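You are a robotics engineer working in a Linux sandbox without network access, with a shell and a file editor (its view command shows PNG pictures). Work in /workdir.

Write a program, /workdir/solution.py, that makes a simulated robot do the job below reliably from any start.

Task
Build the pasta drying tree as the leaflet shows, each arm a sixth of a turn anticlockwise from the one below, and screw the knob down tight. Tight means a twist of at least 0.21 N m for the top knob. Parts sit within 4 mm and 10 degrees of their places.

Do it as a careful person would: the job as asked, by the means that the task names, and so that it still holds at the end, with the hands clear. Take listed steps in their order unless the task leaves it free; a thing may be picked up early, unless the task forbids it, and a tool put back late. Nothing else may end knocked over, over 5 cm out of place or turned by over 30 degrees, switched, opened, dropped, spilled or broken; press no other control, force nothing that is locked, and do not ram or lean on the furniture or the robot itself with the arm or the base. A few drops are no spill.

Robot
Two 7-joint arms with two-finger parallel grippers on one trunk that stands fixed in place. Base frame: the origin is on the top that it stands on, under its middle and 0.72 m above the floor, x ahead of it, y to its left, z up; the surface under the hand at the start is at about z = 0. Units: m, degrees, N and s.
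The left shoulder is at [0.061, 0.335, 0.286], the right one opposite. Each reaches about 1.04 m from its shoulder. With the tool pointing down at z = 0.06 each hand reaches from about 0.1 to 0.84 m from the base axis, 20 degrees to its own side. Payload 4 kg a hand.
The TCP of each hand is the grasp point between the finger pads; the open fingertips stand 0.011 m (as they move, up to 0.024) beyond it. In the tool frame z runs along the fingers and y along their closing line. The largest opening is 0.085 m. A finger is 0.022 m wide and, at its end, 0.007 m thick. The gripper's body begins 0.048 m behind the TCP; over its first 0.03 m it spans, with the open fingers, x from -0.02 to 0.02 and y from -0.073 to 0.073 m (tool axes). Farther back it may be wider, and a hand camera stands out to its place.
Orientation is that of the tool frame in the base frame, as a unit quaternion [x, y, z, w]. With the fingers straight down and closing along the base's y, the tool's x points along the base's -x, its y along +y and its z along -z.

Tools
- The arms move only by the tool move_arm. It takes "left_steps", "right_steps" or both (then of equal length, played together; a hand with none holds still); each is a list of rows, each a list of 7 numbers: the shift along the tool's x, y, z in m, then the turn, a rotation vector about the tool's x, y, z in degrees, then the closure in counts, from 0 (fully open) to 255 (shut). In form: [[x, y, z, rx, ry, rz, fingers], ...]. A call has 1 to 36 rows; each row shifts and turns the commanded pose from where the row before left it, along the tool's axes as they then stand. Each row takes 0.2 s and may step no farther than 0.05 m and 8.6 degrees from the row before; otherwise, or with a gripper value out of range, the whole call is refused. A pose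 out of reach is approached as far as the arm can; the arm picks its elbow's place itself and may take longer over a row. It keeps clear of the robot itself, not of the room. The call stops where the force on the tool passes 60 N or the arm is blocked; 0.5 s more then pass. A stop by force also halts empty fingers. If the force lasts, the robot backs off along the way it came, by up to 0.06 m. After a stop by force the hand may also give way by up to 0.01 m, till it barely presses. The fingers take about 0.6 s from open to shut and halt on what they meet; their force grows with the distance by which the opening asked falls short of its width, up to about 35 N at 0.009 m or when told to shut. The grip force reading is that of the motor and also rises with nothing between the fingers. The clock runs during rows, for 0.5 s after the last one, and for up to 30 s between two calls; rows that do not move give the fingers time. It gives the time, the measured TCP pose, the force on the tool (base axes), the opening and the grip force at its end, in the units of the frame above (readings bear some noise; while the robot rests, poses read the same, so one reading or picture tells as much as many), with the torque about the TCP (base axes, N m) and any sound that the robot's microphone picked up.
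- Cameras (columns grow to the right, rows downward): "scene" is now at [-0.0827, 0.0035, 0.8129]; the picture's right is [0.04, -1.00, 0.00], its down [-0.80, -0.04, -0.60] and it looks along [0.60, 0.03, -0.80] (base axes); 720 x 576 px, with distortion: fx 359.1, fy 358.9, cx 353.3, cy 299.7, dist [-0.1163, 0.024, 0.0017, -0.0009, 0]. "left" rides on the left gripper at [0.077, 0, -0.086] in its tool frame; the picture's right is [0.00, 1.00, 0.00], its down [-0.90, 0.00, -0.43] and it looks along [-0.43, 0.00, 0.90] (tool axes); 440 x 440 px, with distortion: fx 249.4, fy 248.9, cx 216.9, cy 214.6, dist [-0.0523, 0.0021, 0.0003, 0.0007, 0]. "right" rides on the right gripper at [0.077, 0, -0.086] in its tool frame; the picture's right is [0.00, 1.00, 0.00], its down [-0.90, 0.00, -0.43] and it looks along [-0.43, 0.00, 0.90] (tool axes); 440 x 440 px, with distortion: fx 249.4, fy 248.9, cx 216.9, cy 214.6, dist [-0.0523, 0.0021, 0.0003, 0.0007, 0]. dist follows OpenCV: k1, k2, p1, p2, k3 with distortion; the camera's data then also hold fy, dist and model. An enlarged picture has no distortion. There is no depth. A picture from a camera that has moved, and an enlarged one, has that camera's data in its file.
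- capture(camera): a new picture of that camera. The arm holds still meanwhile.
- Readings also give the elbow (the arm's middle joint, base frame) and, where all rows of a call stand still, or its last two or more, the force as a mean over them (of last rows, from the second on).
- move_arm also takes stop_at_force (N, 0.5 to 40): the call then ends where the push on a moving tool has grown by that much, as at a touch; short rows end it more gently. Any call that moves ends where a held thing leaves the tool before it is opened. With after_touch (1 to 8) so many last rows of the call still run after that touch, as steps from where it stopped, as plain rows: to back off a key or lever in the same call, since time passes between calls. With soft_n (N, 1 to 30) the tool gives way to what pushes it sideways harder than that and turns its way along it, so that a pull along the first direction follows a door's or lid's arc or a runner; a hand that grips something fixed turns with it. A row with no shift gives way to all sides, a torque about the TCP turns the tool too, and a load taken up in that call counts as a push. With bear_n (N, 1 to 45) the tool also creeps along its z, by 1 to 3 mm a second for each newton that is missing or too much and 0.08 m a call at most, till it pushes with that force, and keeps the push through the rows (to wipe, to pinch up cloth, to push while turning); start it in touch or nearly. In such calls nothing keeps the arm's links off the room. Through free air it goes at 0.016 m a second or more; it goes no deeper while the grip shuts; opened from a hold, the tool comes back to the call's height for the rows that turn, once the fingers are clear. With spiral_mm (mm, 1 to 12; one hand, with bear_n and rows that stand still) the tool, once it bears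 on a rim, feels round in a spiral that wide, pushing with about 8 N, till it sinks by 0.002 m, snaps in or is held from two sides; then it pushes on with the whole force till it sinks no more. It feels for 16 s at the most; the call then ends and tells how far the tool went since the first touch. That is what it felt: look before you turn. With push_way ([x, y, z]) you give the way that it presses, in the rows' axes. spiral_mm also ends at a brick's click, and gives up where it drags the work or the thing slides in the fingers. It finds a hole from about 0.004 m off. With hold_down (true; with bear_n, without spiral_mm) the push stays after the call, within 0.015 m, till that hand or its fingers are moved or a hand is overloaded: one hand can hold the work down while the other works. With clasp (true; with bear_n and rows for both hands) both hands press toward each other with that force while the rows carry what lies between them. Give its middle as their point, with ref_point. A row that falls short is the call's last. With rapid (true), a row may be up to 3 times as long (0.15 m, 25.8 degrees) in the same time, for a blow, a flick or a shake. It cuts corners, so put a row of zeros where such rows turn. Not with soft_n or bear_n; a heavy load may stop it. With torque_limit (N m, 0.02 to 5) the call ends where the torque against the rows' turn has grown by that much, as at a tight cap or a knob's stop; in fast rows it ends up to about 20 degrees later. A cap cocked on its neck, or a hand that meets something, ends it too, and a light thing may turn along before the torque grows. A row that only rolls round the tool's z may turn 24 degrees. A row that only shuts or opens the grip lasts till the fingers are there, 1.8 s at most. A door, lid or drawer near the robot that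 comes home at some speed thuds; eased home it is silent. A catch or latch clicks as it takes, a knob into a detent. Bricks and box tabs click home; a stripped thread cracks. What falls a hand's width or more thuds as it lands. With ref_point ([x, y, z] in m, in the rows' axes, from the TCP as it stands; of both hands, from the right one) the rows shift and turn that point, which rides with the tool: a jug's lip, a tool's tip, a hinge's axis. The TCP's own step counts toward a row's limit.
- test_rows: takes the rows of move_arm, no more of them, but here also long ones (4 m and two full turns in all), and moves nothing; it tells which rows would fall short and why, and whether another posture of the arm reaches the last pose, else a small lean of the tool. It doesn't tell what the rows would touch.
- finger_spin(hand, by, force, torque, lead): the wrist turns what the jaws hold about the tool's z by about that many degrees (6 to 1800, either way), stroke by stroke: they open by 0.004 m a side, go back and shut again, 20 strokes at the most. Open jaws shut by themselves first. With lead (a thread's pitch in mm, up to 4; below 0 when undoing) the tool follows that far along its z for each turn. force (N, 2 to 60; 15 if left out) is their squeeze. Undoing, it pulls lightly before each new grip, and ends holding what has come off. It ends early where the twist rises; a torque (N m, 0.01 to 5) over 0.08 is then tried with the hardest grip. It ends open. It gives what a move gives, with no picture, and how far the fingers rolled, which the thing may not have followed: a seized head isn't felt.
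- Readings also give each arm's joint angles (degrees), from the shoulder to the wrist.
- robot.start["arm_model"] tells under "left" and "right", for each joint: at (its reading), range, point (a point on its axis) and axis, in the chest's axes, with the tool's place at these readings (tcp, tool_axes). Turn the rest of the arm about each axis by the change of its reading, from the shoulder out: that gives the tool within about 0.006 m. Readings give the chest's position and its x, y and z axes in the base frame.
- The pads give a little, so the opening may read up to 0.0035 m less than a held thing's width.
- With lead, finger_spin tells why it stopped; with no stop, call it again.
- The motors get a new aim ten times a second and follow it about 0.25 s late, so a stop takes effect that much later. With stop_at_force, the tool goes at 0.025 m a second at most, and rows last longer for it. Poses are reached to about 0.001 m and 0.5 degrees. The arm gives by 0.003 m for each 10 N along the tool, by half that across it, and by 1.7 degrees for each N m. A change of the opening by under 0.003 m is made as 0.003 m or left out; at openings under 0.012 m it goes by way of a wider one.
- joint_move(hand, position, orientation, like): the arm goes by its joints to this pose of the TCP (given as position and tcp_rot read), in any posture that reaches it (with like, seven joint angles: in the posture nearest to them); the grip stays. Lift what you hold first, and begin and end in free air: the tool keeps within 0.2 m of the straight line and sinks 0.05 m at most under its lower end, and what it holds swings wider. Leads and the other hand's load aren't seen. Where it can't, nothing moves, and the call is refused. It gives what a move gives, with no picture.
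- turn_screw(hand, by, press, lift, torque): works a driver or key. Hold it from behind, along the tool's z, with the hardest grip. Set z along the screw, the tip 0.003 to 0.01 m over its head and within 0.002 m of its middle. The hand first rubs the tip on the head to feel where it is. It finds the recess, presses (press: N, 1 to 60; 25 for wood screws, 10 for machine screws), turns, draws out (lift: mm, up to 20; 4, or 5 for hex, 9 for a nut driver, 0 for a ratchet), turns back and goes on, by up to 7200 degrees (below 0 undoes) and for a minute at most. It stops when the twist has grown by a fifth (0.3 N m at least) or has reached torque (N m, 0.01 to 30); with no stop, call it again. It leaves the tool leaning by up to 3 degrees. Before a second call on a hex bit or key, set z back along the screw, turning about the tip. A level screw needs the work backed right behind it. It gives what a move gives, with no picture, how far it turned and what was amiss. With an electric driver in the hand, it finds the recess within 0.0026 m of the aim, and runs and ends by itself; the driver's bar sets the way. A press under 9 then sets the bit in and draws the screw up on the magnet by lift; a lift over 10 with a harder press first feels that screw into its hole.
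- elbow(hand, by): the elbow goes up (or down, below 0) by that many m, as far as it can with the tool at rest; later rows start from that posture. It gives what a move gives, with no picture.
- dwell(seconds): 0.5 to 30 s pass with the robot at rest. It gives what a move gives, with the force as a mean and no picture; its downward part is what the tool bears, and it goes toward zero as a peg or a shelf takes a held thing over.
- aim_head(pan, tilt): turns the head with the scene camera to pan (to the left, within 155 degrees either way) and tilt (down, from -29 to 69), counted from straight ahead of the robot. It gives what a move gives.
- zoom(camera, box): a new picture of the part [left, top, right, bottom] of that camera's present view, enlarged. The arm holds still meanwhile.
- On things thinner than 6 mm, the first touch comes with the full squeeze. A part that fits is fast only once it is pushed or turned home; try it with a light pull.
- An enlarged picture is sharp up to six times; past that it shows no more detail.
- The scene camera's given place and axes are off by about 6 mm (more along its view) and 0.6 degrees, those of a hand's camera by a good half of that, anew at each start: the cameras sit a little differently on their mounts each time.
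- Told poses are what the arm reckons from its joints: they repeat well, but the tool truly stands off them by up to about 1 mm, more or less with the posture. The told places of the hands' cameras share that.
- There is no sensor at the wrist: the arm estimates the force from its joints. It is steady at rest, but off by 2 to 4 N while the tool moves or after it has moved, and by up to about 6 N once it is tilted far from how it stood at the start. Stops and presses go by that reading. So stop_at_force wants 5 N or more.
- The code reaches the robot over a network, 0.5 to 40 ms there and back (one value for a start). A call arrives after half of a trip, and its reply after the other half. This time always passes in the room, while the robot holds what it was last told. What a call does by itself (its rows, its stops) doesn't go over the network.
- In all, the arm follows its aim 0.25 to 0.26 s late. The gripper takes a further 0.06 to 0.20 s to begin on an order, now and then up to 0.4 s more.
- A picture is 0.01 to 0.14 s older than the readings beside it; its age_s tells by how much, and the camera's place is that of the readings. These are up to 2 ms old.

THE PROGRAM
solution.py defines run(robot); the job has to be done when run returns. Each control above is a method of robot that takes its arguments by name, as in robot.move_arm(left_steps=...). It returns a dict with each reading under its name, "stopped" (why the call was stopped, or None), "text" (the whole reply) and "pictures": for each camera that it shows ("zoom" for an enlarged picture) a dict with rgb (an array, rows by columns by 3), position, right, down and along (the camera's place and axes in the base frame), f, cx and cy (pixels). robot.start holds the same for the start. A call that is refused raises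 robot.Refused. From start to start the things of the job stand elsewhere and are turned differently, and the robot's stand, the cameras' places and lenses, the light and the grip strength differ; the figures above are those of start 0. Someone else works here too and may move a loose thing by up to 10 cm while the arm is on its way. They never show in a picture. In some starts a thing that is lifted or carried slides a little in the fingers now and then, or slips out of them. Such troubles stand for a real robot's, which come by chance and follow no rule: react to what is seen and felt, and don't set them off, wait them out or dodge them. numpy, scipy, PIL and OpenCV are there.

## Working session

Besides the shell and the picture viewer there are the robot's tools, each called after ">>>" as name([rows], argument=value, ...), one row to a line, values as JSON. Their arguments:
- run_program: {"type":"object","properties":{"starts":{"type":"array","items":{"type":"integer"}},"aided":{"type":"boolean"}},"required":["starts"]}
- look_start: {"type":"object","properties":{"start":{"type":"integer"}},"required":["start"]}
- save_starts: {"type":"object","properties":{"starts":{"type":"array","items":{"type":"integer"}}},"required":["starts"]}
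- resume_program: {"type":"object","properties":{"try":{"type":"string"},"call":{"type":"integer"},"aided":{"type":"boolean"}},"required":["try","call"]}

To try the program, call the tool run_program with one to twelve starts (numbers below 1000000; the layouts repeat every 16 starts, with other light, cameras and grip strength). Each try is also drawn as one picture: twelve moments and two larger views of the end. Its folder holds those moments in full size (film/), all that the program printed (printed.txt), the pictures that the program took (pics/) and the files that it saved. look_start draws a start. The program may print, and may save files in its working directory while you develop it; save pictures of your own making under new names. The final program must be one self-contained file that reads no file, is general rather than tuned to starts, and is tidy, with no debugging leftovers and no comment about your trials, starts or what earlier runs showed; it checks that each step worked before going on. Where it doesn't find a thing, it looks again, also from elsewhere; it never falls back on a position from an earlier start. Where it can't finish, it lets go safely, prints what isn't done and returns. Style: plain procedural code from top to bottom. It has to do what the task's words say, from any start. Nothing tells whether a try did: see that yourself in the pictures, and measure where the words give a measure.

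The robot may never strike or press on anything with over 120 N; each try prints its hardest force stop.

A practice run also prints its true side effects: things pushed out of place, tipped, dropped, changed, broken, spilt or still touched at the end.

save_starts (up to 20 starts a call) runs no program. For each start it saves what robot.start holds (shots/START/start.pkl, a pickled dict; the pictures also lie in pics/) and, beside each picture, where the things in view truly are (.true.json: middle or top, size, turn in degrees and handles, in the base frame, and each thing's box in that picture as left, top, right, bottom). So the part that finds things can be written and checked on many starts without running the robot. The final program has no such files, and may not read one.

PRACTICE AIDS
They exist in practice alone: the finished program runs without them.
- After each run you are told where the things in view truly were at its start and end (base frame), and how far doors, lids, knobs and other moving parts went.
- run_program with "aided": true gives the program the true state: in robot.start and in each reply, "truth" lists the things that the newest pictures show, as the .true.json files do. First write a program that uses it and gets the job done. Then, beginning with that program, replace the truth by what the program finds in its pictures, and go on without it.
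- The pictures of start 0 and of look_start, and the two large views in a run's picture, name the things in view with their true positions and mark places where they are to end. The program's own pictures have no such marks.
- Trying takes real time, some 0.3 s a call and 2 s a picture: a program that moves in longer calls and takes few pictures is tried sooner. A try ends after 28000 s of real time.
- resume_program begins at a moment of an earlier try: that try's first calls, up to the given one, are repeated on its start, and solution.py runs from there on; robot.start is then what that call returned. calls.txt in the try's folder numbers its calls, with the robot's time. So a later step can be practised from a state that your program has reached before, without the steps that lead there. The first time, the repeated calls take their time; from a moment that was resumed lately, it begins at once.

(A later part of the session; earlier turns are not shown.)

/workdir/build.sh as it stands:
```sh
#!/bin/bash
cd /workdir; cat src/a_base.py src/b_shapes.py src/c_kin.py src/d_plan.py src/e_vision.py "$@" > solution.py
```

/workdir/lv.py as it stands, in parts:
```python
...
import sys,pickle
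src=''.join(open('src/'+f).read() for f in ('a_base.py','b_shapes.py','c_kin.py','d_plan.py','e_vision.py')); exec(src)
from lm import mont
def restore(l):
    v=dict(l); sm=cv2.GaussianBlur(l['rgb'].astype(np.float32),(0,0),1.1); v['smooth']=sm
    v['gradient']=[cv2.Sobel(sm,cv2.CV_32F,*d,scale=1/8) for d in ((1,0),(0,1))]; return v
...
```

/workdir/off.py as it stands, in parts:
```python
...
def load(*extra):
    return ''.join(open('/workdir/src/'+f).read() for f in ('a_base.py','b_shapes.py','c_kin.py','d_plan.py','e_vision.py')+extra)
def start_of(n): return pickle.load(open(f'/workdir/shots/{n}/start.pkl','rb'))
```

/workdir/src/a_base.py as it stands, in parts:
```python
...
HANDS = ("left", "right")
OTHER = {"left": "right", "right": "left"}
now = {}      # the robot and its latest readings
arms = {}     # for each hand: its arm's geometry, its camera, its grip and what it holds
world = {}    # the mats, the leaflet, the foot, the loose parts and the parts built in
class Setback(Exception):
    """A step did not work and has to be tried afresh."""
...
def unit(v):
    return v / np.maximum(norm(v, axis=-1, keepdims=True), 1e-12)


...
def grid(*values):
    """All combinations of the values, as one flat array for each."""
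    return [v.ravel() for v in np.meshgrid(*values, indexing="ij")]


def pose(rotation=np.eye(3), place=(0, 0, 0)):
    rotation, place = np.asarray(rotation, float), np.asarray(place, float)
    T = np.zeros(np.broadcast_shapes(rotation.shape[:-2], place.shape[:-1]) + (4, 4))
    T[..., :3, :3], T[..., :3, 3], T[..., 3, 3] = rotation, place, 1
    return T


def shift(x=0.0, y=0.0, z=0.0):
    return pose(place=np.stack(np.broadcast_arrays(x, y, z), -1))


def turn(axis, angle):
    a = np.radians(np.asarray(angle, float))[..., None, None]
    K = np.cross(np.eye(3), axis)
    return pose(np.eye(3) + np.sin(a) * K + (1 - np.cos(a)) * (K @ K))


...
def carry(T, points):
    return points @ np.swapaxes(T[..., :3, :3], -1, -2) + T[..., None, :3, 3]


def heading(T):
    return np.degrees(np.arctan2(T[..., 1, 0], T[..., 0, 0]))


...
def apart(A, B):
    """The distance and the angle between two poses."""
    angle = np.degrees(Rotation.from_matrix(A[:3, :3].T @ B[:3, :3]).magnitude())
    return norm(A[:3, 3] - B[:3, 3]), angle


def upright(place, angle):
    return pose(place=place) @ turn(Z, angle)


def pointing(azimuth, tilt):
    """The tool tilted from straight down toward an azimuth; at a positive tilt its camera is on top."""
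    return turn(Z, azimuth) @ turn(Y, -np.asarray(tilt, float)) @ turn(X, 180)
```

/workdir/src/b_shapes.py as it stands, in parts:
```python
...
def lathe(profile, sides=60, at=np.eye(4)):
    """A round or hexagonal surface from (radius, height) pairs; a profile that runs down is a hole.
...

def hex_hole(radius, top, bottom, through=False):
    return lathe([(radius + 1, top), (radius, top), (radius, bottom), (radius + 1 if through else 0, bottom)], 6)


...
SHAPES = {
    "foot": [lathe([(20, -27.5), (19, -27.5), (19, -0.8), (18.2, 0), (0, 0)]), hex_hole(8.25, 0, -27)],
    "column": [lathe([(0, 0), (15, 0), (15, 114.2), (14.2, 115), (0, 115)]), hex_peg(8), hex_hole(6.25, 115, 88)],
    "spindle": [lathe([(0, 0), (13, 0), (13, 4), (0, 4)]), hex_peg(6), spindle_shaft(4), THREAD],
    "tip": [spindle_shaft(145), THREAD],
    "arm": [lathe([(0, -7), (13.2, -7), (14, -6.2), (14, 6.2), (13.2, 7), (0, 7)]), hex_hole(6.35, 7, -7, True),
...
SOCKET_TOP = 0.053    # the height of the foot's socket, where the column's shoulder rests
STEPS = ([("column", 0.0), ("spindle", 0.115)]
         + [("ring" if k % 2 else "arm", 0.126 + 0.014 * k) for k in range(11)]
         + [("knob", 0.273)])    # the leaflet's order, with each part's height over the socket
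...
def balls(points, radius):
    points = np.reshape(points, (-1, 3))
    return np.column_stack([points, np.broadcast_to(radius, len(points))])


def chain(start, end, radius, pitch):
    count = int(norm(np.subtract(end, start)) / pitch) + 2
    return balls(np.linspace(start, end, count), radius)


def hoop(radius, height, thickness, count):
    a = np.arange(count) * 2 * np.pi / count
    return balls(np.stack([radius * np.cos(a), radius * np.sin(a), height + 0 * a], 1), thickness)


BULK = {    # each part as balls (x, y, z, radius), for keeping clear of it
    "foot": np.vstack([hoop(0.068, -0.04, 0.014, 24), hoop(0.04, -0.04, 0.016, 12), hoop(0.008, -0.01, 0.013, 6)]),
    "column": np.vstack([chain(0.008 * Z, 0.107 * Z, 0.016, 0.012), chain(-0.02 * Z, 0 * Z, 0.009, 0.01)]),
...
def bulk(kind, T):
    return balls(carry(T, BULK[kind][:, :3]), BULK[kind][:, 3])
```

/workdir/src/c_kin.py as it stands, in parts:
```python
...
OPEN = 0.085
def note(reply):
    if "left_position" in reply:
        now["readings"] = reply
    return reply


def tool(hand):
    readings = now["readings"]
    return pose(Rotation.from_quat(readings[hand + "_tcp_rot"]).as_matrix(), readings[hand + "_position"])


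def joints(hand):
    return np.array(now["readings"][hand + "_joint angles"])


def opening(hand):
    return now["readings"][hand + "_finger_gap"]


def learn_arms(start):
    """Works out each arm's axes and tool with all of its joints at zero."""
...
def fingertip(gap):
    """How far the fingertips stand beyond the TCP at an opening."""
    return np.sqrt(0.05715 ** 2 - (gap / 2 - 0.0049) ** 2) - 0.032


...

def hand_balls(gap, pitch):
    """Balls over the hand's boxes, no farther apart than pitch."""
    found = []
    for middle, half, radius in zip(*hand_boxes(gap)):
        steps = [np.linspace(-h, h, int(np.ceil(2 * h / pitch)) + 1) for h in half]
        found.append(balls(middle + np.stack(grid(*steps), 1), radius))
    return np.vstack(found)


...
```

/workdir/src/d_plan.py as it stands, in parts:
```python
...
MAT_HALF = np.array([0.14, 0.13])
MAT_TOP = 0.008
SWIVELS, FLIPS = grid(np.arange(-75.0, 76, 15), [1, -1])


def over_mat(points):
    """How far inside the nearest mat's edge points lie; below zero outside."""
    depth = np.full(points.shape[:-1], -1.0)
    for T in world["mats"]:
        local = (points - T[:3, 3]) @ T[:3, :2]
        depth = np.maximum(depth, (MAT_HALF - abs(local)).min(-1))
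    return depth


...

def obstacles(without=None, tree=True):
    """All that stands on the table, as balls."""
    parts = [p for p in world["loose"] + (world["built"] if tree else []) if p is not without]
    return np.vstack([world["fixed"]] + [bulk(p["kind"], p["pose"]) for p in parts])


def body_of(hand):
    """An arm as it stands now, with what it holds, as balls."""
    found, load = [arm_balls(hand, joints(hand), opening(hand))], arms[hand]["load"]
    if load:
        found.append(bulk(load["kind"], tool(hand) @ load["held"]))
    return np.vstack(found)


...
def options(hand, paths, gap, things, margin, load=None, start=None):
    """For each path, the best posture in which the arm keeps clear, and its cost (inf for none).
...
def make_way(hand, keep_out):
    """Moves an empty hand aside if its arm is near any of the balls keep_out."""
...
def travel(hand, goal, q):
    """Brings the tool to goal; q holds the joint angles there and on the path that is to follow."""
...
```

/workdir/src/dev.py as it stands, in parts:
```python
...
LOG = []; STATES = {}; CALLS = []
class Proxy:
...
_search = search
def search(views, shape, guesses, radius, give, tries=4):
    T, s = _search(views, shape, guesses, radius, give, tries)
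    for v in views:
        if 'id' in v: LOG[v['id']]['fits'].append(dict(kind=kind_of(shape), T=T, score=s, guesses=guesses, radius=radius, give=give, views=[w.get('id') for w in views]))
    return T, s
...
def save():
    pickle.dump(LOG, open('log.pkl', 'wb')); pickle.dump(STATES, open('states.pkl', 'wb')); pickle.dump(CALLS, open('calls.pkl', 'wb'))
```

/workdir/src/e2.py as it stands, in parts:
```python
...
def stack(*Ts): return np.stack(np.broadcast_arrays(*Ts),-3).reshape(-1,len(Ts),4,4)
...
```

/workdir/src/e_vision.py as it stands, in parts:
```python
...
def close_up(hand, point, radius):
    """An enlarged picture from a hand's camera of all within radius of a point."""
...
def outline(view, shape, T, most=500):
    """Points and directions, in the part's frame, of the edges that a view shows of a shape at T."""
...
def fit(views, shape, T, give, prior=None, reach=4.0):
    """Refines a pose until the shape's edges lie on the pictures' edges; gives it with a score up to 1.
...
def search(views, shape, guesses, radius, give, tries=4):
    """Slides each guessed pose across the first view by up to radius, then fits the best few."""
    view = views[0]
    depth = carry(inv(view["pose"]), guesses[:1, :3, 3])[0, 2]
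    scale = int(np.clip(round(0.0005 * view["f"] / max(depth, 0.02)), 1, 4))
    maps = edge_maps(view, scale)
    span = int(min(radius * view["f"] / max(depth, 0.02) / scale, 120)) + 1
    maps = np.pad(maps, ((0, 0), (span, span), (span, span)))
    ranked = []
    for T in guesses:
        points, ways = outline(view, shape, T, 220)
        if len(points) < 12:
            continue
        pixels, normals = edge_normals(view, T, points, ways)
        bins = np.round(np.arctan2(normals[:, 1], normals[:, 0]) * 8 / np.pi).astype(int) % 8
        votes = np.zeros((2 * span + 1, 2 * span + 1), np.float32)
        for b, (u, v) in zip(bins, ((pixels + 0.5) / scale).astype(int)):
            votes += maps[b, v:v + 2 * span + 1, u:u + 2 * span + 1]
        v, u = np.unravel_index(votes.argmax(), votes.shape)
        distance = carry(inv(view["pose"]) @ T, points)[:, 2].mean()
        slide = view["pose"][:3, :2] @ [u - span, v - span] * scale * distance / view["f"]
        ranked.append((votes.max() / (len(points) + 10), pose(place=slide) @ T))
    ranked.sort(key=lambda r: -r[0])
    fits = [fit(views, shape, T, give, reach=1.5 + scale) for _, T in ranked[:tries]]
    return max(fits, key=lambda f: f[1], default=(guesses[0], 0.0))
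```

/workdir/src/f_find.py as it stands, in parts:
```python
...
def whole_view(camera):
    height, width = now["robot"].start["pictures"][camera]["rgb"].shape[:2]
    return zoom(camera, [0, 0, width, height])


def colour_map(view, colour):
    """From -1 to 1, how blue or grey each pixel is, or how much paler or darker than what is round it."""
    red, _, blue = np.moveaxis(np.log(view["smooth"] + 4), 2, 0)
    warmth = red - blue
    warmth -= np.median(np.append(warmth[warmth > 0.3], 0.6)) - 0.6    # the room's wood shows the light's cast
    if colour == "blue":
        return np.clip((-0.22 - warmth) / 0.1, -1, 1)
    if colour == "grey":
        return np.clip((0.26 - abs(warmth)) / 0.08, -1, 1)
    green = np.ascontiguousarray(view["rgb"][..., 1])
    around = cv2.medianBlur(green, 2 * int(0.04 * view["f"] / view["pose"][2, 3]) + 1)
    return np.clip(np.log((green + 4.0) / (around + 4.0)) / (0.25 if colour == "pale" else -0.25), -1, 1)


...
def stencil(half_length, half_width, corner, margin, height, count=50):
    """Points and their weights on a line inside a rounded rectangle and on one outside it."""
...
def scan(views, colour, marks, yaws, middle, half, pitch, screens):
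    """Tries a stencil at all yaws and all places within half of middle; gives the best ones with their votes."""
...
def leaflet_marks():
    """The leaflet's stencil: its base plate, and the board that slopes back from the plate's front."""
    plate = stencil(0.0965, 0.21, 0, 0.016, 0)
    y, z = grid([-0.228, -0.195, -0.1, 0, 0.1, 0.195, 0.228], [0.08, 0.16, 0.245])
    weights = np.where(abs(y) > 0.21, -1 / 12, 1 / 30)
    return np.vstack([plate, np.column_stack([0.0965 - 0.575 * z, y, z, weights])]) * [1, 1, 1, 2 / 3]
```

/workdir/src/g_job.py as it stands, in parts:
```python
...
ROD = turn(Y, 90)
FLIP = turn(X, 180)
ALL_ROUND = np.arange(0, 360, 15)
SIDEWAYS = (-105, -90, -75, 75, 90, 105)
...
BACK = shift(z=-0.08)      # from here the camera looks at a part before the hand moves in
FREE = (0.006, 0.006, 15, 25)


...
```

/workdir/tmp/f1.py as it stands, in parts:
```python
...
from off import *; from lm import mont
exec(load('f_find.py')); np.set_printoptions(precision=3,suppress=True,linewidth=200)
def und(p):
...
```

View /workdir/tmp/a.png

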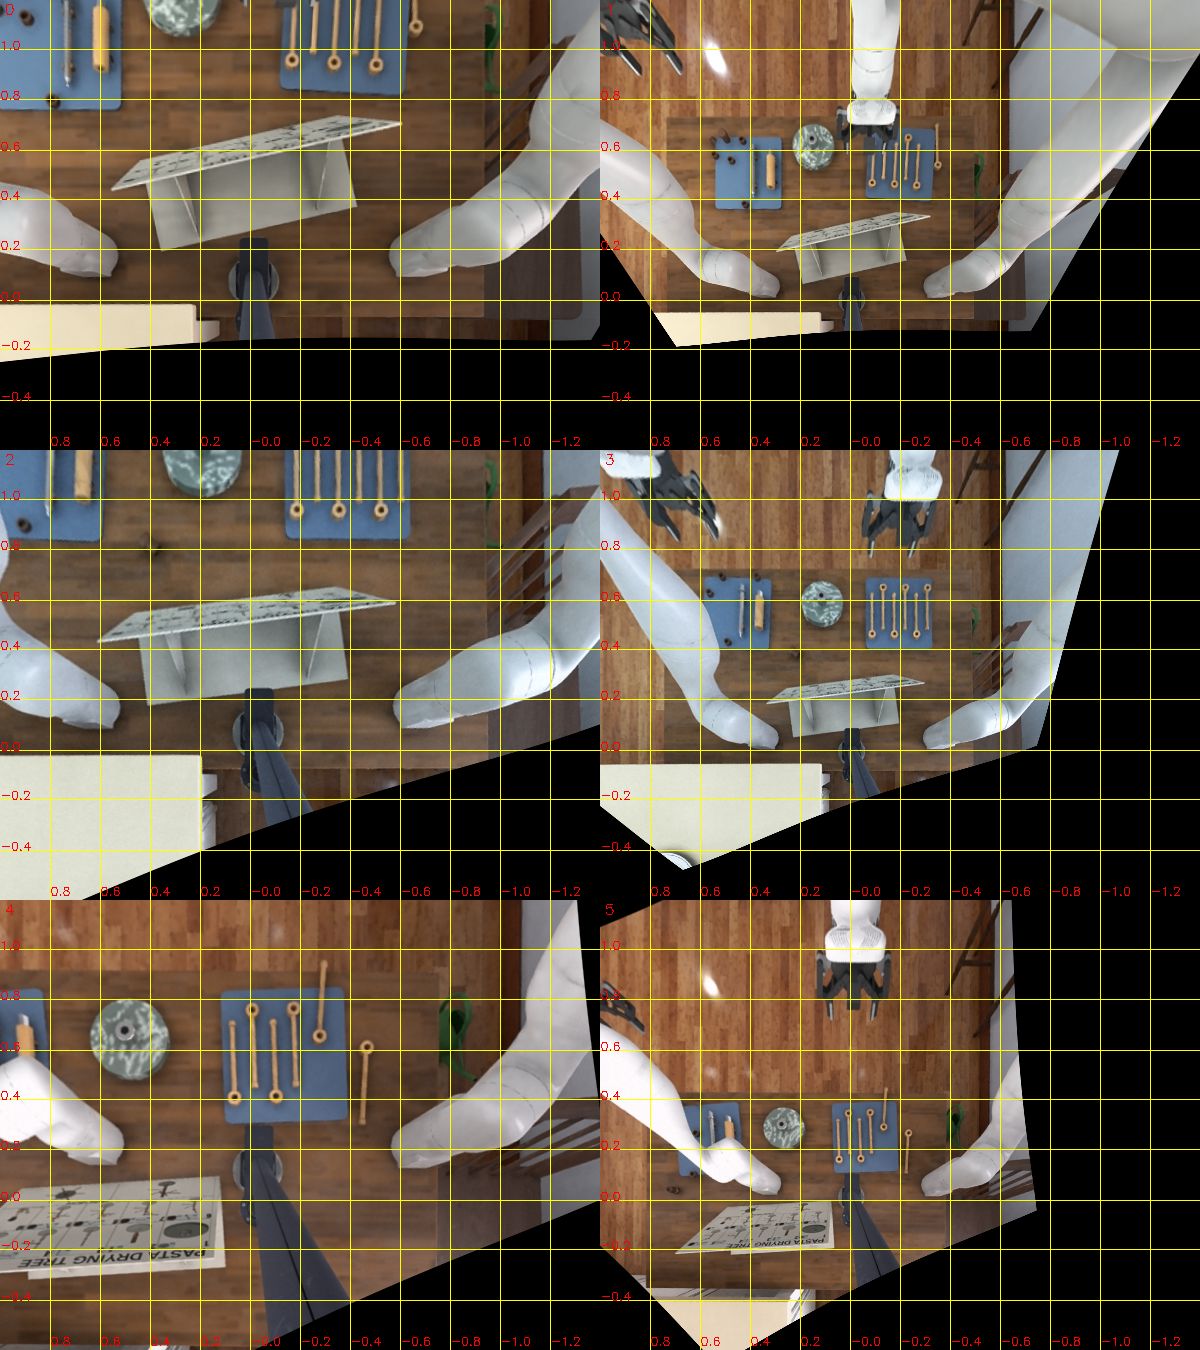

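```bash
cd /workdir && python3 - <<'E'
s=open('src/b_shapes.py').read()
s=s.replace('''def hex_hole(''','''def wires(lines, pitch):
    """A shape of straight edges that always show, from the ends of each."""
    samples = []
    for p, q in np.array(lines, float):
        points = np.linspace(p, q, int(norm(q - p) / pitch) + 2) / 1000
        samples.append(np.stack(np.broadcast_arrays(points, unit(q - p), Z, -Z)))
    return [dict(edges=np.concatenate(samples, 1), r=[0], z=[0], sides=0, back=np.eye(4), hole=False)]


def hex_hole(''',1)
s=s.replace('''    "foot": [lathe([(20, -27.5)''','''    "mat": wires([[(x, -115, 7), (x, 115, 7)] for x in (-140, 140)] + [[(-125, y, 7), (125, y, 7)] for y in (-130, 130)], 3),
    "foot": [lathe([(20, -27.5)''')
s=s.replace('''np.vstack([hoop(0.068, -0.04, 0.014, 24), hoop(0.04, -0.04, 0.016, 12), hoop(0.008, -0.01, 0.013, 6)])''','''np.vstack([hoop(0.068, -0.041, 0.0135, 32), hoop(0.008, -0.01, 0.013, 6)])''')
open('src/b_shapes.py','w').write(s)

s=open('src/d_plan.py').read()
a=s.index('def over_mat'); b=s.index('def obstacles')
s=s[:a]+'''def support(points, inset=-0.002):
    """The height of what a thing would lie on at these points: table, mat or foot."""
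    height = np.zeros(points.shape[:-1])
    for T in world["mats"]:
        height[(MAT_HALF - abs((points - T[:3, 3]) @ T[:3, :2])).min(-1) > inset] = MAT_TOP
    for foot in world["built"][:1]:
        height[norm(points[..., :2] - foot["pose"][:2, 3], axis=-1) < 0.08 - inset] = FOOT_TOP
    return height


def ground(points):
    """The height to stay above, with room for furniture behind and beside the work."""
    off = points - world["middle"]
    return np.where((off[..., 0] < -0.54) | (abs(off[..., 1]) > 0.67), 0.25, support(points))


'''+s[b:]
s=s.replace("MAT_TOP = 0.008\n","MAT_TOP = 0.008\nFOOT_TOP = 0.0255\n")
s=s.replace('''    parts = [p for p in world["loose"] + (world["built"] if tree else []) if p is not without]
    return np.vstack([world["fixed"]] + [bulk(p["kind"], p["pose"]) for p in parts])''','''    parts = [bulk(p["kind"], p["pose"]) for p in world["loose"] + world["built"] if p is not without]
    return np.vstack([world["fixed"], balls(carry(world["mats"][0], CRADLES), 0.007)] + parts)''').replace("def obstacles(without=None, tree=True)","def obstacles(without=None)")
s=s.replace("SWIVELS, FLIPS =","CRADLES = np.array([(x, y, 0.018) for xs, ys in (((0.019, -0.038), (-0.113, -0.078)), ((0.049, -0.064), (-0.036, -0.016)))\n                    for x in xs for y in ys])    # the posts on the left mat that hold column and spindle\nSWIVELS, FLIPS =")
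open('src/d_plan.py','w').write(s)

s=open('src/c_kin.py').read()
s=s.replace('''def hand_balls(''','''def pad_edges(gap):
    """The edges of both finger pads that the hand's camera sees."""
    w, tip = 500 * gap + 0.1, 1000 * fingertip(gap)
    root = tip - 37.4
    lines = np.array([[(x, w + y, root + 1), (x, w + y, tip - 6)] for x, y in ((11, 1.57), (11, 6.64), (-11, 0))]
                     + [[(x, w + 2, z), (x, w + 6, z)] for x, z in ((11, root), (9.9, tip - 1.66))]
                     + [[(-x, w, z), (x, w, z)] for x, z in ((10, root), (5, tip + 0.1))])
    return wires(np.vstack([lines, lines * [1, -1, 1]]), 0.6)


def hand_balls(''',1)
open('src/c_kin.py','w').write(s)

s=open('src/e_vision.py').read()
s=s.replace("def search(views, shape, guesses, radius, give, tries=4):","def search(views, shape, guesses, radius, give, grain=0.0005):").replace("round(0.0005 * view","round(grain * view").replace("ranked[:tries]","ranked[:4]")
open('src/e_vision.py','w').write(s)
s=open('src/dev.py').read()
s=s.replace("give, tries=4)","give, grain=0.0005)").replace("give, tries)","give, grain)").replace("give=give,","give=give, grain=grain,")
open('src/dev.py','w').write(s)

s=open('src/f_find.py').read()
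s=s.replace('(0.25 if colour == "pale" else -0.25), -1, 1)','(0.25 if colour == "pale" else -0.25), 0, 1)')
s=s.replace("From -1 to 1, how blue","Up to 1, how blue")
s+='''

# ---------------------------------------------------------------- the layout

def calibrate(hand):
    """Measures how the camera sits on the hand, from the finger pads in its picture."""
    set_fingers(hand, OPEN)
    pads, T = pad_edges(opening(hand)), tool(hand)
    views = [close_up(hand, point, radius) for point, radius in
             zip(carry(T, np.array([[0, 0, -0.01], [0, 0.045, -0.008], [0, -0.045, -0.008]])), (0.08, 0.033, 0.033))]
    for view in views:
        view["hands"] = []
    camera, give = views[0]["pose"], (0.01, 0.01, 0.4, 0.4)
    seen = search(views[:1], pads, pose(place=np.outer([0, -4, 4, -8, 8], camera[:3, 2]) / 1000) @ T, 0.014, give)[0]
    seen, score = fit(views[1:], pads, seen, give, prior=T)
    if score < 0.55:
        raise Setback(f"the {hand} camera does not make out its fingers")
    arms[hand]["mount"] = inv(views[0]["told"]) @ T @ inv(seen) @ camera


def robot_balls():
    posts = [chain(arm["points"][1] * [1, 1, 0], arm["points"][1], 0.06, 0.04) for arm in arms.values()]
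    return np.vstack(posts + [chain((0, 0, 0), now["robot"].start["pictures"]["scene"]["position"], 0.05, 0.04)])


def find_layout():
    """Finds the two mats, the leaflet and, roughly, the foot."""
    views = [whole_view(camera) for camera in ("scene", *HANDS)]
    screens = np.vstack([robot_balls()] + [body_of(hand) for hand in HANDS])
    region, yaws = ((0.3, 0), 0.8, 0.008, screens), np.arange(-45, 45, 3)
    mats = []
    for vote, T in scan(views, "blue", stencil(*MAT_HALF, 0.01, 0.016, MAT_TOP), yaws, *region):
        if vote > 0.8 and all(apart(T, other)[0] > 0.25 for other in mats):
            mats.append(T)
    leaflets = scan(views[:1], "grey", leaflet_marks(), yaws, *region)
    if len(mats) < 2 or not leaflets or leaflets[0][0] < 0.9:
        raise Setback("the mats and the leaflet are not all in view")
    world["mats"] = sorted(mats[:2], key=lambda T: -T[1, 3])
    world["middle"] = (mats[0] + mats[1])[:3, 3] / 2
    y, z = grid(np.linspace(-0.2, 0.2, 15), np.linspace(0, 0.25, 11))
    board = carry(leaflets[0][1], np.column_stack([0.085 - 0.575 * z, y, z]))
    world["fixed"] = np.vstack([robot_balls(), balls(board, 0.028)])


# ---------------------------------------------------------------- the loose parts

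def all_round(step):
    return turn(Z, np.arange(0, 360, step))


def lengthwise(middle, height, rolls):
    """A long part's poses as it lies along x either way round, from its middle's pose with x along it."""
    yaws, rolls = grid([0, 1.3, -1.3, 180, 181.3, 178.7], rolls)
    return shift(z=height) @ turn(Z, yaws) @ turn(X, rolls) @ inv(middle)


FLIP = turn(X, 180)
RESTS = {    # the ways in which a part may lie at a place, each as a set of guesses
    "foot": [shift(z=SOCKET_TOP) @ turn(Z, np.arange(0, 60, 6))],
    "column": [lengthwise(shift(z=0.0575) @ turn(Y, -90), 0.015, [0, 20, 40])],
    "spindle": [lengthwise(shift(z=0.0745) @ turn(Y, -90), 0.012, [0, 20, 40])],
    "arm": [lengthwise(shift(x=0.073), 0.007, [0]), lengthwise(shift(x=0.073), 0.011, [-60, -30, 30, 60, 90])],
    "ring": [shift(z=[0.007]), shift(z=0.008) @ all_round(30) @ turn(X, 27), shift(z=0.0125) @ all_round(20)[:9] @ turn(X, 90)],
    "knob": [shift(z=[0.0]), shift(z=[0.038]) @ FLIP, shift(z=0.016) @ all_round(15) @ turn(X, 87) @ shift(z=-0.019),
             shift(z=0.02) @ all_round(45) @ turn(X, 20) @ shift(z=-0.019)],
}
LOOKS = [    # colour, stencil, yaws, the parts that look like that, and the radius of a close-up
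    ("grey", stencil(0.08, 0.08, 0.08, 0.016, 0.02), [0], ["foot"], 0.05),
    ("pale", stencil(0.0575, 0.015, 0, 0.008, 0.022), np.arange(0, 180, 3), ["column"], 0.1),
    ("pale", stencil(0.087, 0.0055, 0.0055, 0.005, 0.016), np.arange(0, 180, 2), ["arm", "spindle"], 0.115),
    ("dark", stencil(0.014, 0.014, 0.014, 0.006, 0.018), [0], ["ring", "knob"], 0.04),
]
FREE = (0.006, 0.006, 15, 25)


def missing(kind):
    """How many parts of a kind are not built in, not held and not known to lie somewhere."""
    known = world["built"] + world["loose"] + [arm["load"] for arm in arms.values() if arm["load"]]
    return sum(k == kind for k, _ in [("foot", 0)] + STEPS) - sum(part["kind"] == kind for part in known)


def grounded(view, kind, T):
    """A pose moved along the line of sight till the part rests on what is under it, if that is near."""
    points = carry(T, np.concatenate([s["edges"][0] for s in SHAPES[kind]]))
    gap = (points[:, 2] - support(points, 0.004)).min()
    sight = points.mean(0) - view["pose"][:3, 3]
    return pose(place=sight * gap / abs(sight[2])) @ T if abs(gap) < 0.006 else T


def identify(view, mark, kinds):
    """Which of these parts lies at a mark, and how: score, kind and pose."""
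    base = shift(z=support(mark[None, :3, 3])[0]) @ mark
    found = []
    for kind in kinds:
        for guesses in RESTS[kind]:
            T, score = search([view], SHAPES[kind], base @ guesses, 0.018, FREE, grain=0.0008)
            found.append(((score - 0.3) * np.sqrt(len(outline(view, SHAPES[kind], T)[0])), score, kind, T))
    return max(found, key=lambda f: f[0])[1:]


def look_over(hand):
    """Measures the mats that a hand's camera sees, and notes the parts there that are not known yet."""
    view = whole_view(hand)
    for i, mat in enumerate(world["mats"]):
        if len(outline(view, SHAPES["mat"], mat)[0]) > 200:
            T, score = search([view], SHAPES["mat"], mat @ turn(Z, [0, -2, 2, -4, 4]), 0.025, (0.02, 0.0003, 0.02, 3))
            if score > 0.5:
                world["mats"][i] = upright(T[:3, 3] * [1, 1, 0], heading(T))
    for colour, marks, yaws, kinds, radius in LOOKS:
        if all(missing(kind) <= 0 for kind in kinds):
            continue
        screens = np.vstack([world["fixed"]] + [body_of(h) for h in HANDS] + [bulk(p["kind"], p["pose"]) for p in world["built"]])
        blanks = 0
        for vote, mark in scan([view], colour, marks, yaws, tool(hand)[:2, 3], 0.4, 0.0025, screens):
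            known = obstacles()
            covered = (cdist(carry(mark, marks[marks[:, 3] > 0, :3]), known[:, :3]) < known[:, 3] + 0.006).any(1)
            if blanks > 3 or all(missing(kind) <= 0 for kind in kinds):
                break
            if covered.mean() > 0.5:
                continue
            near = close_up(hand, mark[:3, 3] + 0.02 * Z, radius)
            score, kind, T = identify(near, mark, kinds)
            LOG[-1].update(mark=mark, vote=vote, kinds=kinds, result=(score, kind, T), mats=list(world["mats"]), built=list(world["built"]))
            if score < 0.45:
                blanks += 1
            elif kind == "foot":
                world["built"].append(dict(kind=kind, pose=upright([*T[:2, 3], SOCKET_TOP], heading(T))))
            else:
                world["loose"].append(dict(kind=kind, pose=grounded(near, kind, T), tried=[]))


def hover(spot, height=0.33):
    """Brings an empty hand's camera to look down on a spot; tells which hand."""
    azimuth, tilt, rise = grid(np.arange(0, 360, 30), [0, -20, 20], [0, 0.12])
    paths = (pose(place=spot) @ pointing(azimuth, tilt) @ shift(z=-height - rise))[:, None]
    plans = []
    for hand in HANDS:
        if not arms[hand]["load"]:
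            q, cost = options(hand, paths, OPEN, obstacles(), 0.04, start=joints(hand))
            cost += abs(tilt) / 15 + 15 * rise
            plans.append((cost.min(), hand, paths[cost.argmin(), 0], q[cost.argmin()]))
    cost, hand, goal, q = min(plans, key=lambda p: p[0])
    if not np.isfinite(cost):
        raise Setback("no hand gets over the place")
    set_fingers(hand, OPEN)
    travel(hand, goal, q)
    make_way(OTHER[hand], chain(spot, spot + 0.25 * Z, 0.15, 0.1))
    return hand
'''
open('src/f_find.py','w').write(s)
s=open('src/g_job.py').read()
s=s.replace("FLIP = turn(X, 180)\n","").replace("FREE = (0.006, 0.006, 15, 25)\n","")
open('src/g_job.py','w').write(s)
E
cat > src/e8.py <<'E'
def report():
    T=now['truth']; T=T['things'] if isinstance(T,dict) else T
    print('   missing',{k:missing(k) for k in RESTS if missing(k)}, 'cpu',round(time.process_time()), 'time', now['readings']['time'])
def run(robot):
  try:
    now['robot']=Proxy(robot); note(robot.start); learn_arms(robot.start); world.update(loose=[],built=[])
    now['truth']=robot.start['truth']
    for h in HANDS: calibrate(h)
    find_layout()
    for h in HANDS: look_over(h)
    report()
    world.update(loose=[],built=[])
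    for m in list(world['mats']): look_over(hover(m[:3,3]))
    report()
  finally: save()
E
sed -i 's#src/e_vision.py "#src/e_vision.py src/f_find.py "#' build.sh; sed -i "s#'e_vision.py')+extra#'e_vision.py','f_find.py')+extra#" off.py; sed -i "s#'e_vision.py'))#'e_vision.py','f_find.py'))#" lv.py; sed -i "s/load('f_find.py')/load()/" tmp/f1.py
./build.sh src/dev.py src/e8.py
cat > tmp/c4.py <<'E'
import sys; sys.path.insert(0,'/workdir')
from off import *
from lv import restore
exec(load()); np.set_printoptions(precision=2,suppress=True,linewidth=200)
set_fingers=lambda *a:None
for n in range(8):
    s=start_of(n); note(s); learn_arms(s); L=pickle.load(open(f'runs/015_start{n}/log.pkl','rb'))
    for k,h in enumerate(HANDS):
        V=[restore(L[5*k+i]) for i in (2,0,1)]; close_up=lambda *a:V.pop(0)
        calibrate(h); m=arms[h]['mount']; print(n,h,m[:3,3]*1000,np.degrees(Rotation.from_matrix(m[:3,:3]).as_rotvec()))
E
python3 tmp/c4.py
```

```text
0 left [ 4.12  2.54 -4.23] [-0.09  0.01 -0.09]
0 right [-0.82  1.58  3.47] [ 0.13  0.11 -0.35]
1 left [-0.22 -1.02 -2.73] [ 0.07 -0.28 -0.3 ]
1 right [ 3.87  2.12 -0.11] [-0.07 -0.24  0.18]
2 left [ 2.89 -1.   -6.09] [ 0.19  0.26 -0.32]
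2 right [ 0.47  1.57 -7.2 ] [0.23 0.44 0.12]
3 left [-2.77  0.82  1.56] [-0.3   0.21 -0.25]
3 right [-3.63 -0.42 -3.01] [-0.03 -0.    0.21]
4 left [2.29 1.73 0.59] [-0.17  0.36  0.19]
4 right [-0.64 -1.42  0.3 ] [ 0.03  0.06 -0.22]
5 left [2.32 2.55 0.72] [-0.13  0.21  0.12]
5 right [2.09 1.61 4.03] [-0.37 -0.24 -0.05]
6 left [ 3.44  5.2  -3.16] [0.03 0.36 0.2 ]
6 right [-1.26  0.14 -1.91] [0.09 0.23 0.2 ]
7 left [-1.58  2.63  3.16] [0.29 0.04 0.4 ]
7 right [-2.2   0.24 -3.52] [ 0.17 -0.09 -0.53]
```

>>> run_program(starts=[1,6,12,13], aided=true)

```text
start 1: the program crashed; ended at 18 s after 36 calls; force stops 0; side effects: none; picture: runs/016_start1/film.png
truly, at the start (base frame, m): pasta tree foot middle [0.45, 0.075, 0.027], turned 90.0 degrees; wooden column middle [0.48, 0.296, 0.023], turned 90.0 degrees; hex spindle middle [0.475, 0.365, 0.022], turned 90.0 degrees; drying arm middle [0.528, -0.358, 0.013], turned 169.0 degrees; spacer ring middle [0.329, 0.281, 0.012], turned -24.0 degrees; drying arm middle [0.468, -0.29, 0.015], turned -3.0 degrees; spacer ring middle [0.532, 0.249, 0.011], turned 13.0 degrees; drying arm middle [0.504, -0.249, 0.015], turned 177.0 degrees; spacer ring middle [0.345, 0.352, 0.015], turned -19.0 degrees; drying arm middle [0.473, -0.204, 0.015], turned -3.0 degrees; spacer ring middle [0.601, 0.536, 0.007], turned -172.0 degrees; drying arm middle [0.639, -0.135, 0.013], turned 58.0 degrees; spacer ring middle [0.33, 0.472, 0.013], turned 48.0 degrees; drying arm middle [0.482, -0.141, 0.015], turned 10.0 degrees; top knob middle [0.572, 0.471, 0.027], turned -90.0 degrees; arm board middle [0.488, -0.226, 0.004], turned 87.0 degrees
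truly, at the end (base frame, m): pasta tree foot middle [0.45, 0.075, 0.027], turned 90.0 degrees; wooden column middle [0.48, 0.296, 0.023], turned 90.0 degrees; hex spindle middle [0.475, 0.365, 0.022], turned 90.0 degrees; drying arm middle [0.528, -0.358, 0.013], turned 169.0 degrees; spacer ring middle [0.329, 0.281, 0.012], turned -24.0 degrees; drying arm middle [0.468, -0.29, 0.015], turned -3.0 degrees; spacer ring middle [0.532, 0.249, 0.011], turned 13.0 degrees; drying arm middle [0.504, -0.249, 0.015], turned 177.0 degrees; spacer ring middle [0.345, 0.352, 0.015], turned -19.0 degrees; drying arm middle [0.473, -0.204, 0.015], turned -3.0 degrees; spacer ring middle [0.601, 0.536, 0.007], turned -172.0 degrees; drying arm middle [0.639, -0.135, 0.013], turned 58.0 degrees; spacer ring middle [0.33, 0.472, 0.013], turned 48.0 degrees; drying arm middle [0.482, -0.141, 0.015], turned 10.0 degrees; top knob middle [0.572, 0.471, 0.027], turned -90.0 degrees; arm board middle [0.488, -0.226, 0.004], turned 87.0 degrees
   missing {'spindle': -1, 'ring': 4, 'knob': 1} cpu 16 time 2.0
Traceback (most recent call last):
  File "solution.py", line 1055, in run
    for m in list(world['mats']): look_over(hover(m[:3,3]))
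                                            ~~~~~^^^^^^^^^
  File "solution.py", line 988, in hover
    raise Setback("no hand gets over the place")
<run_path>.Setback: no hand gets over the place

start 6: the program crashed; ended at 20 s after 40 calls; force stops 0; side effects: none; picture: runs/016_start6/film.png
truly, at the start (base frame, m): pasta tree foot middle [0.465, 0.028, 0.027], turned 80.0 degrees; wooden column middle [0.499, 0.19, 0.023], turned 88.0 degrees; hex spindle middle [0.497, 0.259, 0.022], turned 88.0 degrees; drying arm middle [0.57, -0.48, 0.014], turned -174.0 degrees; spacer ring middle [0.328, 0.147, 0.007], turned 95.0 degrees; drying arm middle [0.336, -0.48, 0.013], turned 165.0 degrees; spacer ring middle [0.632, 0.263, 0.015], turned -130.0 degrees; drying arm middle [0.483, -0.381, 0.015], turned -180.0 degrees; spacer ring middle [0.464, 0.399, 0.015], turned -110.0 degrees; drying arm middle [0.449, -0.338, 0.015], turned 0.0 degrees; spacer ring middle [0.589, 0.42, 0.011], turned 148.0 degrees; drying arm middle [0.598, -0.235, 0.013], turned 93.0 degrees; spacer ring middle [0.598, 0.196, 0.015], turned 5.0 degrees; drying arm middle [0.449, -0.252, 0.015], turned 0.0 degrees; top knob middle [0.338, 0.324, 0.015], turned 88.0 degrees; arm board middle [0.466, -0.359, 0.004], turned 90.0 degrees
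truly, at the end (base frame, m): pasta tree foot middle [0.465, 0.028, 0.027], turned 80.0 degrees; wooden column middle [0.499, 0.19, 0.023], turned 88.0 degrees; hex spindle middle [0.497, 0.259, 0.022], turned 88.0 degrees; drying arm middle [0.57, -0.48, 0.014], turned -174.0 degrees; spacer ring middle [0.328, 0.147, 0.007], turned 95.0 degrees; drying arm middle [0.336, -0.48, 0.013], turned 165.0 degrees; spacer ring middle [0.632, 0.263, 0.015], turned -130.0 degrees; drying arm middle [0.483, -0.381, 0.015], turned -180.0 degrees; spacer ring middle [0.464, 0.399, 0.015], turned -110.0 degrees; drying arm middle [0.449, -0.338, 0.015], turned 0.0 degrees; spacer ring middle [0.589, 0.42, 0.011], turned 148.0 degrees; drying arm middle [0.598, -0.235, 0.013], turned 93.0 degrees; spacer ring middle [0.598, 0.196, 0.015], turned 5.0 degrees; drying arm middle [0.449, -0.252, 0.015], turned 0.0 degrees; top knob middle [0.338, 0.324, 0.015], turned 88.0 degrees; arm board middle [0.466, -0.359, 0.004], turned 90.0 degrees
   missing {'spindle': -1, 'knob': 1} cpu 18 time 2.3
Traceback (most recent call last):
  File "solution.py", line 1055, in run
    for m in list(world['mats']): look_over(hover(m[:3,3]))
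                                            ~~~~~^^^^^^^^^
  File "solution.py", line 988, in hover
    raise Setback("no hand gets over the place")
<run_path>.Setback: no hand gets over the place

start 12: the program crashed; ended at 18 s after 38 calls; force stops 0; side effects: none; picture: runs/016_start12/film.png
truly, at the start (base frame, m): pasta tree foot middle [0.576, 0.109, 0.027], turned -1.0 degrees; wooden column middle [0.545, 0.349, 0.023], turned 88.0 degrees; hex spindle middle [0.543, 0.418, 0.022], turned 88.0 degrees; drying arm middle [0.562, -0.298, 0.015], turned 180.0 degrees; spacer ring middle [0.681, 0.362, 0.015], turned -168.0 degrees; drying arm middle [0.528, -0.255, 0.015], turned 0.0 degrees; spacer ring middle [0.682, 0.496, 0.015], turned 173.0 degrees; drying arm middle [0.562, -0.212, 0.015], turned 180.0 degrees; spacer ring middle [0.468, 0.569, 0.015], turned 95.0 degrees; drying arm middle [0.529, -0.169, 0.015], turned 0.0 degrees; spacer ring middle [0.618, 0.545, 0.015], turned 180.0 degrees; drying arm middle [0.563, -0.126, 0.015], turned 180.0 degrees; spacer ring middle [0.428, 0.475, 0.015], turned 80.0 degrees; drying arm middle [0.529, -0.083, 0.015], turned 0.0 degrees; top knob middle [0.388, 0.218, 0.015], turned -77.0 degrees; spindle board middle [0.545, 0.443, 0.012], turned 88.0 degrees
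truly, at the end (base frame, m): pasta tree foot middle [0.576, 0.109, 0.027], turned -1.0 degrees; wooden column middle [0.545, 0.349, 0.023], turned 88.0 degrees; hex spindle middle [0.543, 0.418, 0.022], turned 88.0 degrees; drying arm middle [0.562, -0.298, 0.015], turned 180.0 degrees; spacer ring middle [0.681, 0.362, 0.015], turned -168.0 degrees; drying arm middle [0.528, -0.255, 0.015], turned 0.0 degrees; spacer ring middle [0.682, 0.496, 0.015], turned 173.0 degrees; drying arm middle [0.562, -0.212, 0.015], turned 180.0 degrees; spacer ring middle [0.468, 0.569, 0.015], turned 95.0 degrees; drying arm middle [0.529, -0.169, 0.015], turned 0.0 degrees; spacer ring middle [0.618, 0.545, 0.015], turned 180.0 degrees; drying arm middle [0.563, -0.126, 0.015], turned 180.0 degrees; spacer ring middle [0.428, 0.475, 0.015], turned 80.0 degrees; drying arm middle [0.529, -0.083, 0.015], turned 0.0 degrees; top knob middle [0.388, 0.218, 0.015], turned -77.0 degrees; spindle board middle [0.545, 0.443, 0.012], turned 88.0 degrees
   missing {'ring': 2} cpu 17 time 1.9
Traceback (most recent call last):
  File "solution.py", line 1055, in run
    for m in list(world['mats']): look_over(hover(m[:3,3]))
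                                            ~~~~~^^^^^^^^^
  File "solution.py", line 988, in hover
    raise Setback("no hand gets over the place")
<run_path>.Setback: no hand gets over the place

start 13: the program crashed; ended at 21 s after 49 calls; force stops 0; side effects: none; picture: runs/016_start13/film.png
truly, at the start (base frame, m): pasta tree foot middle [0.274, 0.267, 0.027], turned -109.0 degrees; wooden column middle [0.247, 0.481, 0.023], turned 95.0 degrees; hex spindle middle [0.236, 0.549, 0.022], turned 95.0 degrees; drying arm middle [0.19, -0.224, 0.007], turned 177.0 degrees; spacer ring middle [0.253, 0.619, 0.015], turned -139.0 degrees; drying arm middle [0.354, -0.131, 0.014], turned -3.0 degrees; spacer ring middle [0.372, 0.687, 0.012], turned -71.0 degrees; drying arm middle [0.265, -0.076, 0.015], turned -178.0 degrees; spacer ring middle [0.376, 0.616, 0.013], turned 162.0 degrees; drying arm middle [0.229, -0.034, 0.015], turned 2.0 degrees; drying arm middle [0.261, 0.01, 0.015], turned -178.0 degrees; spacer ring middle [0.091, 0.63, 0.015], turned 124.0 degrees; drying arm middle [0.226, 0.052, 0.015], turned 2.0 degrees; top knob middle [0.027, 0.707, 0.019], turned -144.0 degrees; spindle board middle [0.234, 0.574, 0.012], turned 95.0 degrees; arm board middle [0.247, -0.055, 0.004], turned 92.0 degrees
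truly, at the end (base frame, m): pasta tree foot middle [0.274, 0.267, 0.027], turned -109.0 degrees; wooden column middle [0.247, 0.481, 0.023], turned 95.0 degrees; hex spindle middle [0.236, 0.549, 0.022], turned 95.0 degrees; drying arm middle [0.19, -0.224, 0.007], turned 177.0 degrees; spacer ring middle [0.253, 0.619, 0.015], turned -139.0 degrees; drying arm middle [0.354, -0.131, 0.014], turned -3.0 degrees; spacer ring middle [0.372, 0.687, 0.012], turned -71.0 degrees; drying arm middle [0.265, -0.076, 0.015], turned -178.0 degrees; spacer ring middle [0.376, 0.616, 0.013], turned 162.0 degrees; drying arm middle [0.229, -0.034, 0.015], turned 2.0 degrees; drying arm middle [0.261, 0.01, 0.015], turned -178.0 degrees; spacer ring middle [0.091, 0.63, 0.015], turned 124.0 degrees; drying arm middle [0.226, 0.052, 0.015], turned 2.0 degrees; top knob middle [0.027, 0.707, 0.019], turned -144.0 degrees; spindle board middle [0.234, 0.574, 0.012], turned 95.0 degrees; arm board middle [0.247, -0.055, 0.004], turned 92.0 degrees
   missing {'column': 1} cpu 19 time 2.3
Traceback (most recent call last):
  File "solution.py", line 1055, in run
    for m in list(world['mats']): look_over(hover(m[:3,3]))
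                                            ~~~~~^^^^^^^^^
  File "solution.py", line 988, in hover
    raise Setback("no hand gets over the place")
<run_path>.Setback: no hand gets over the place
```

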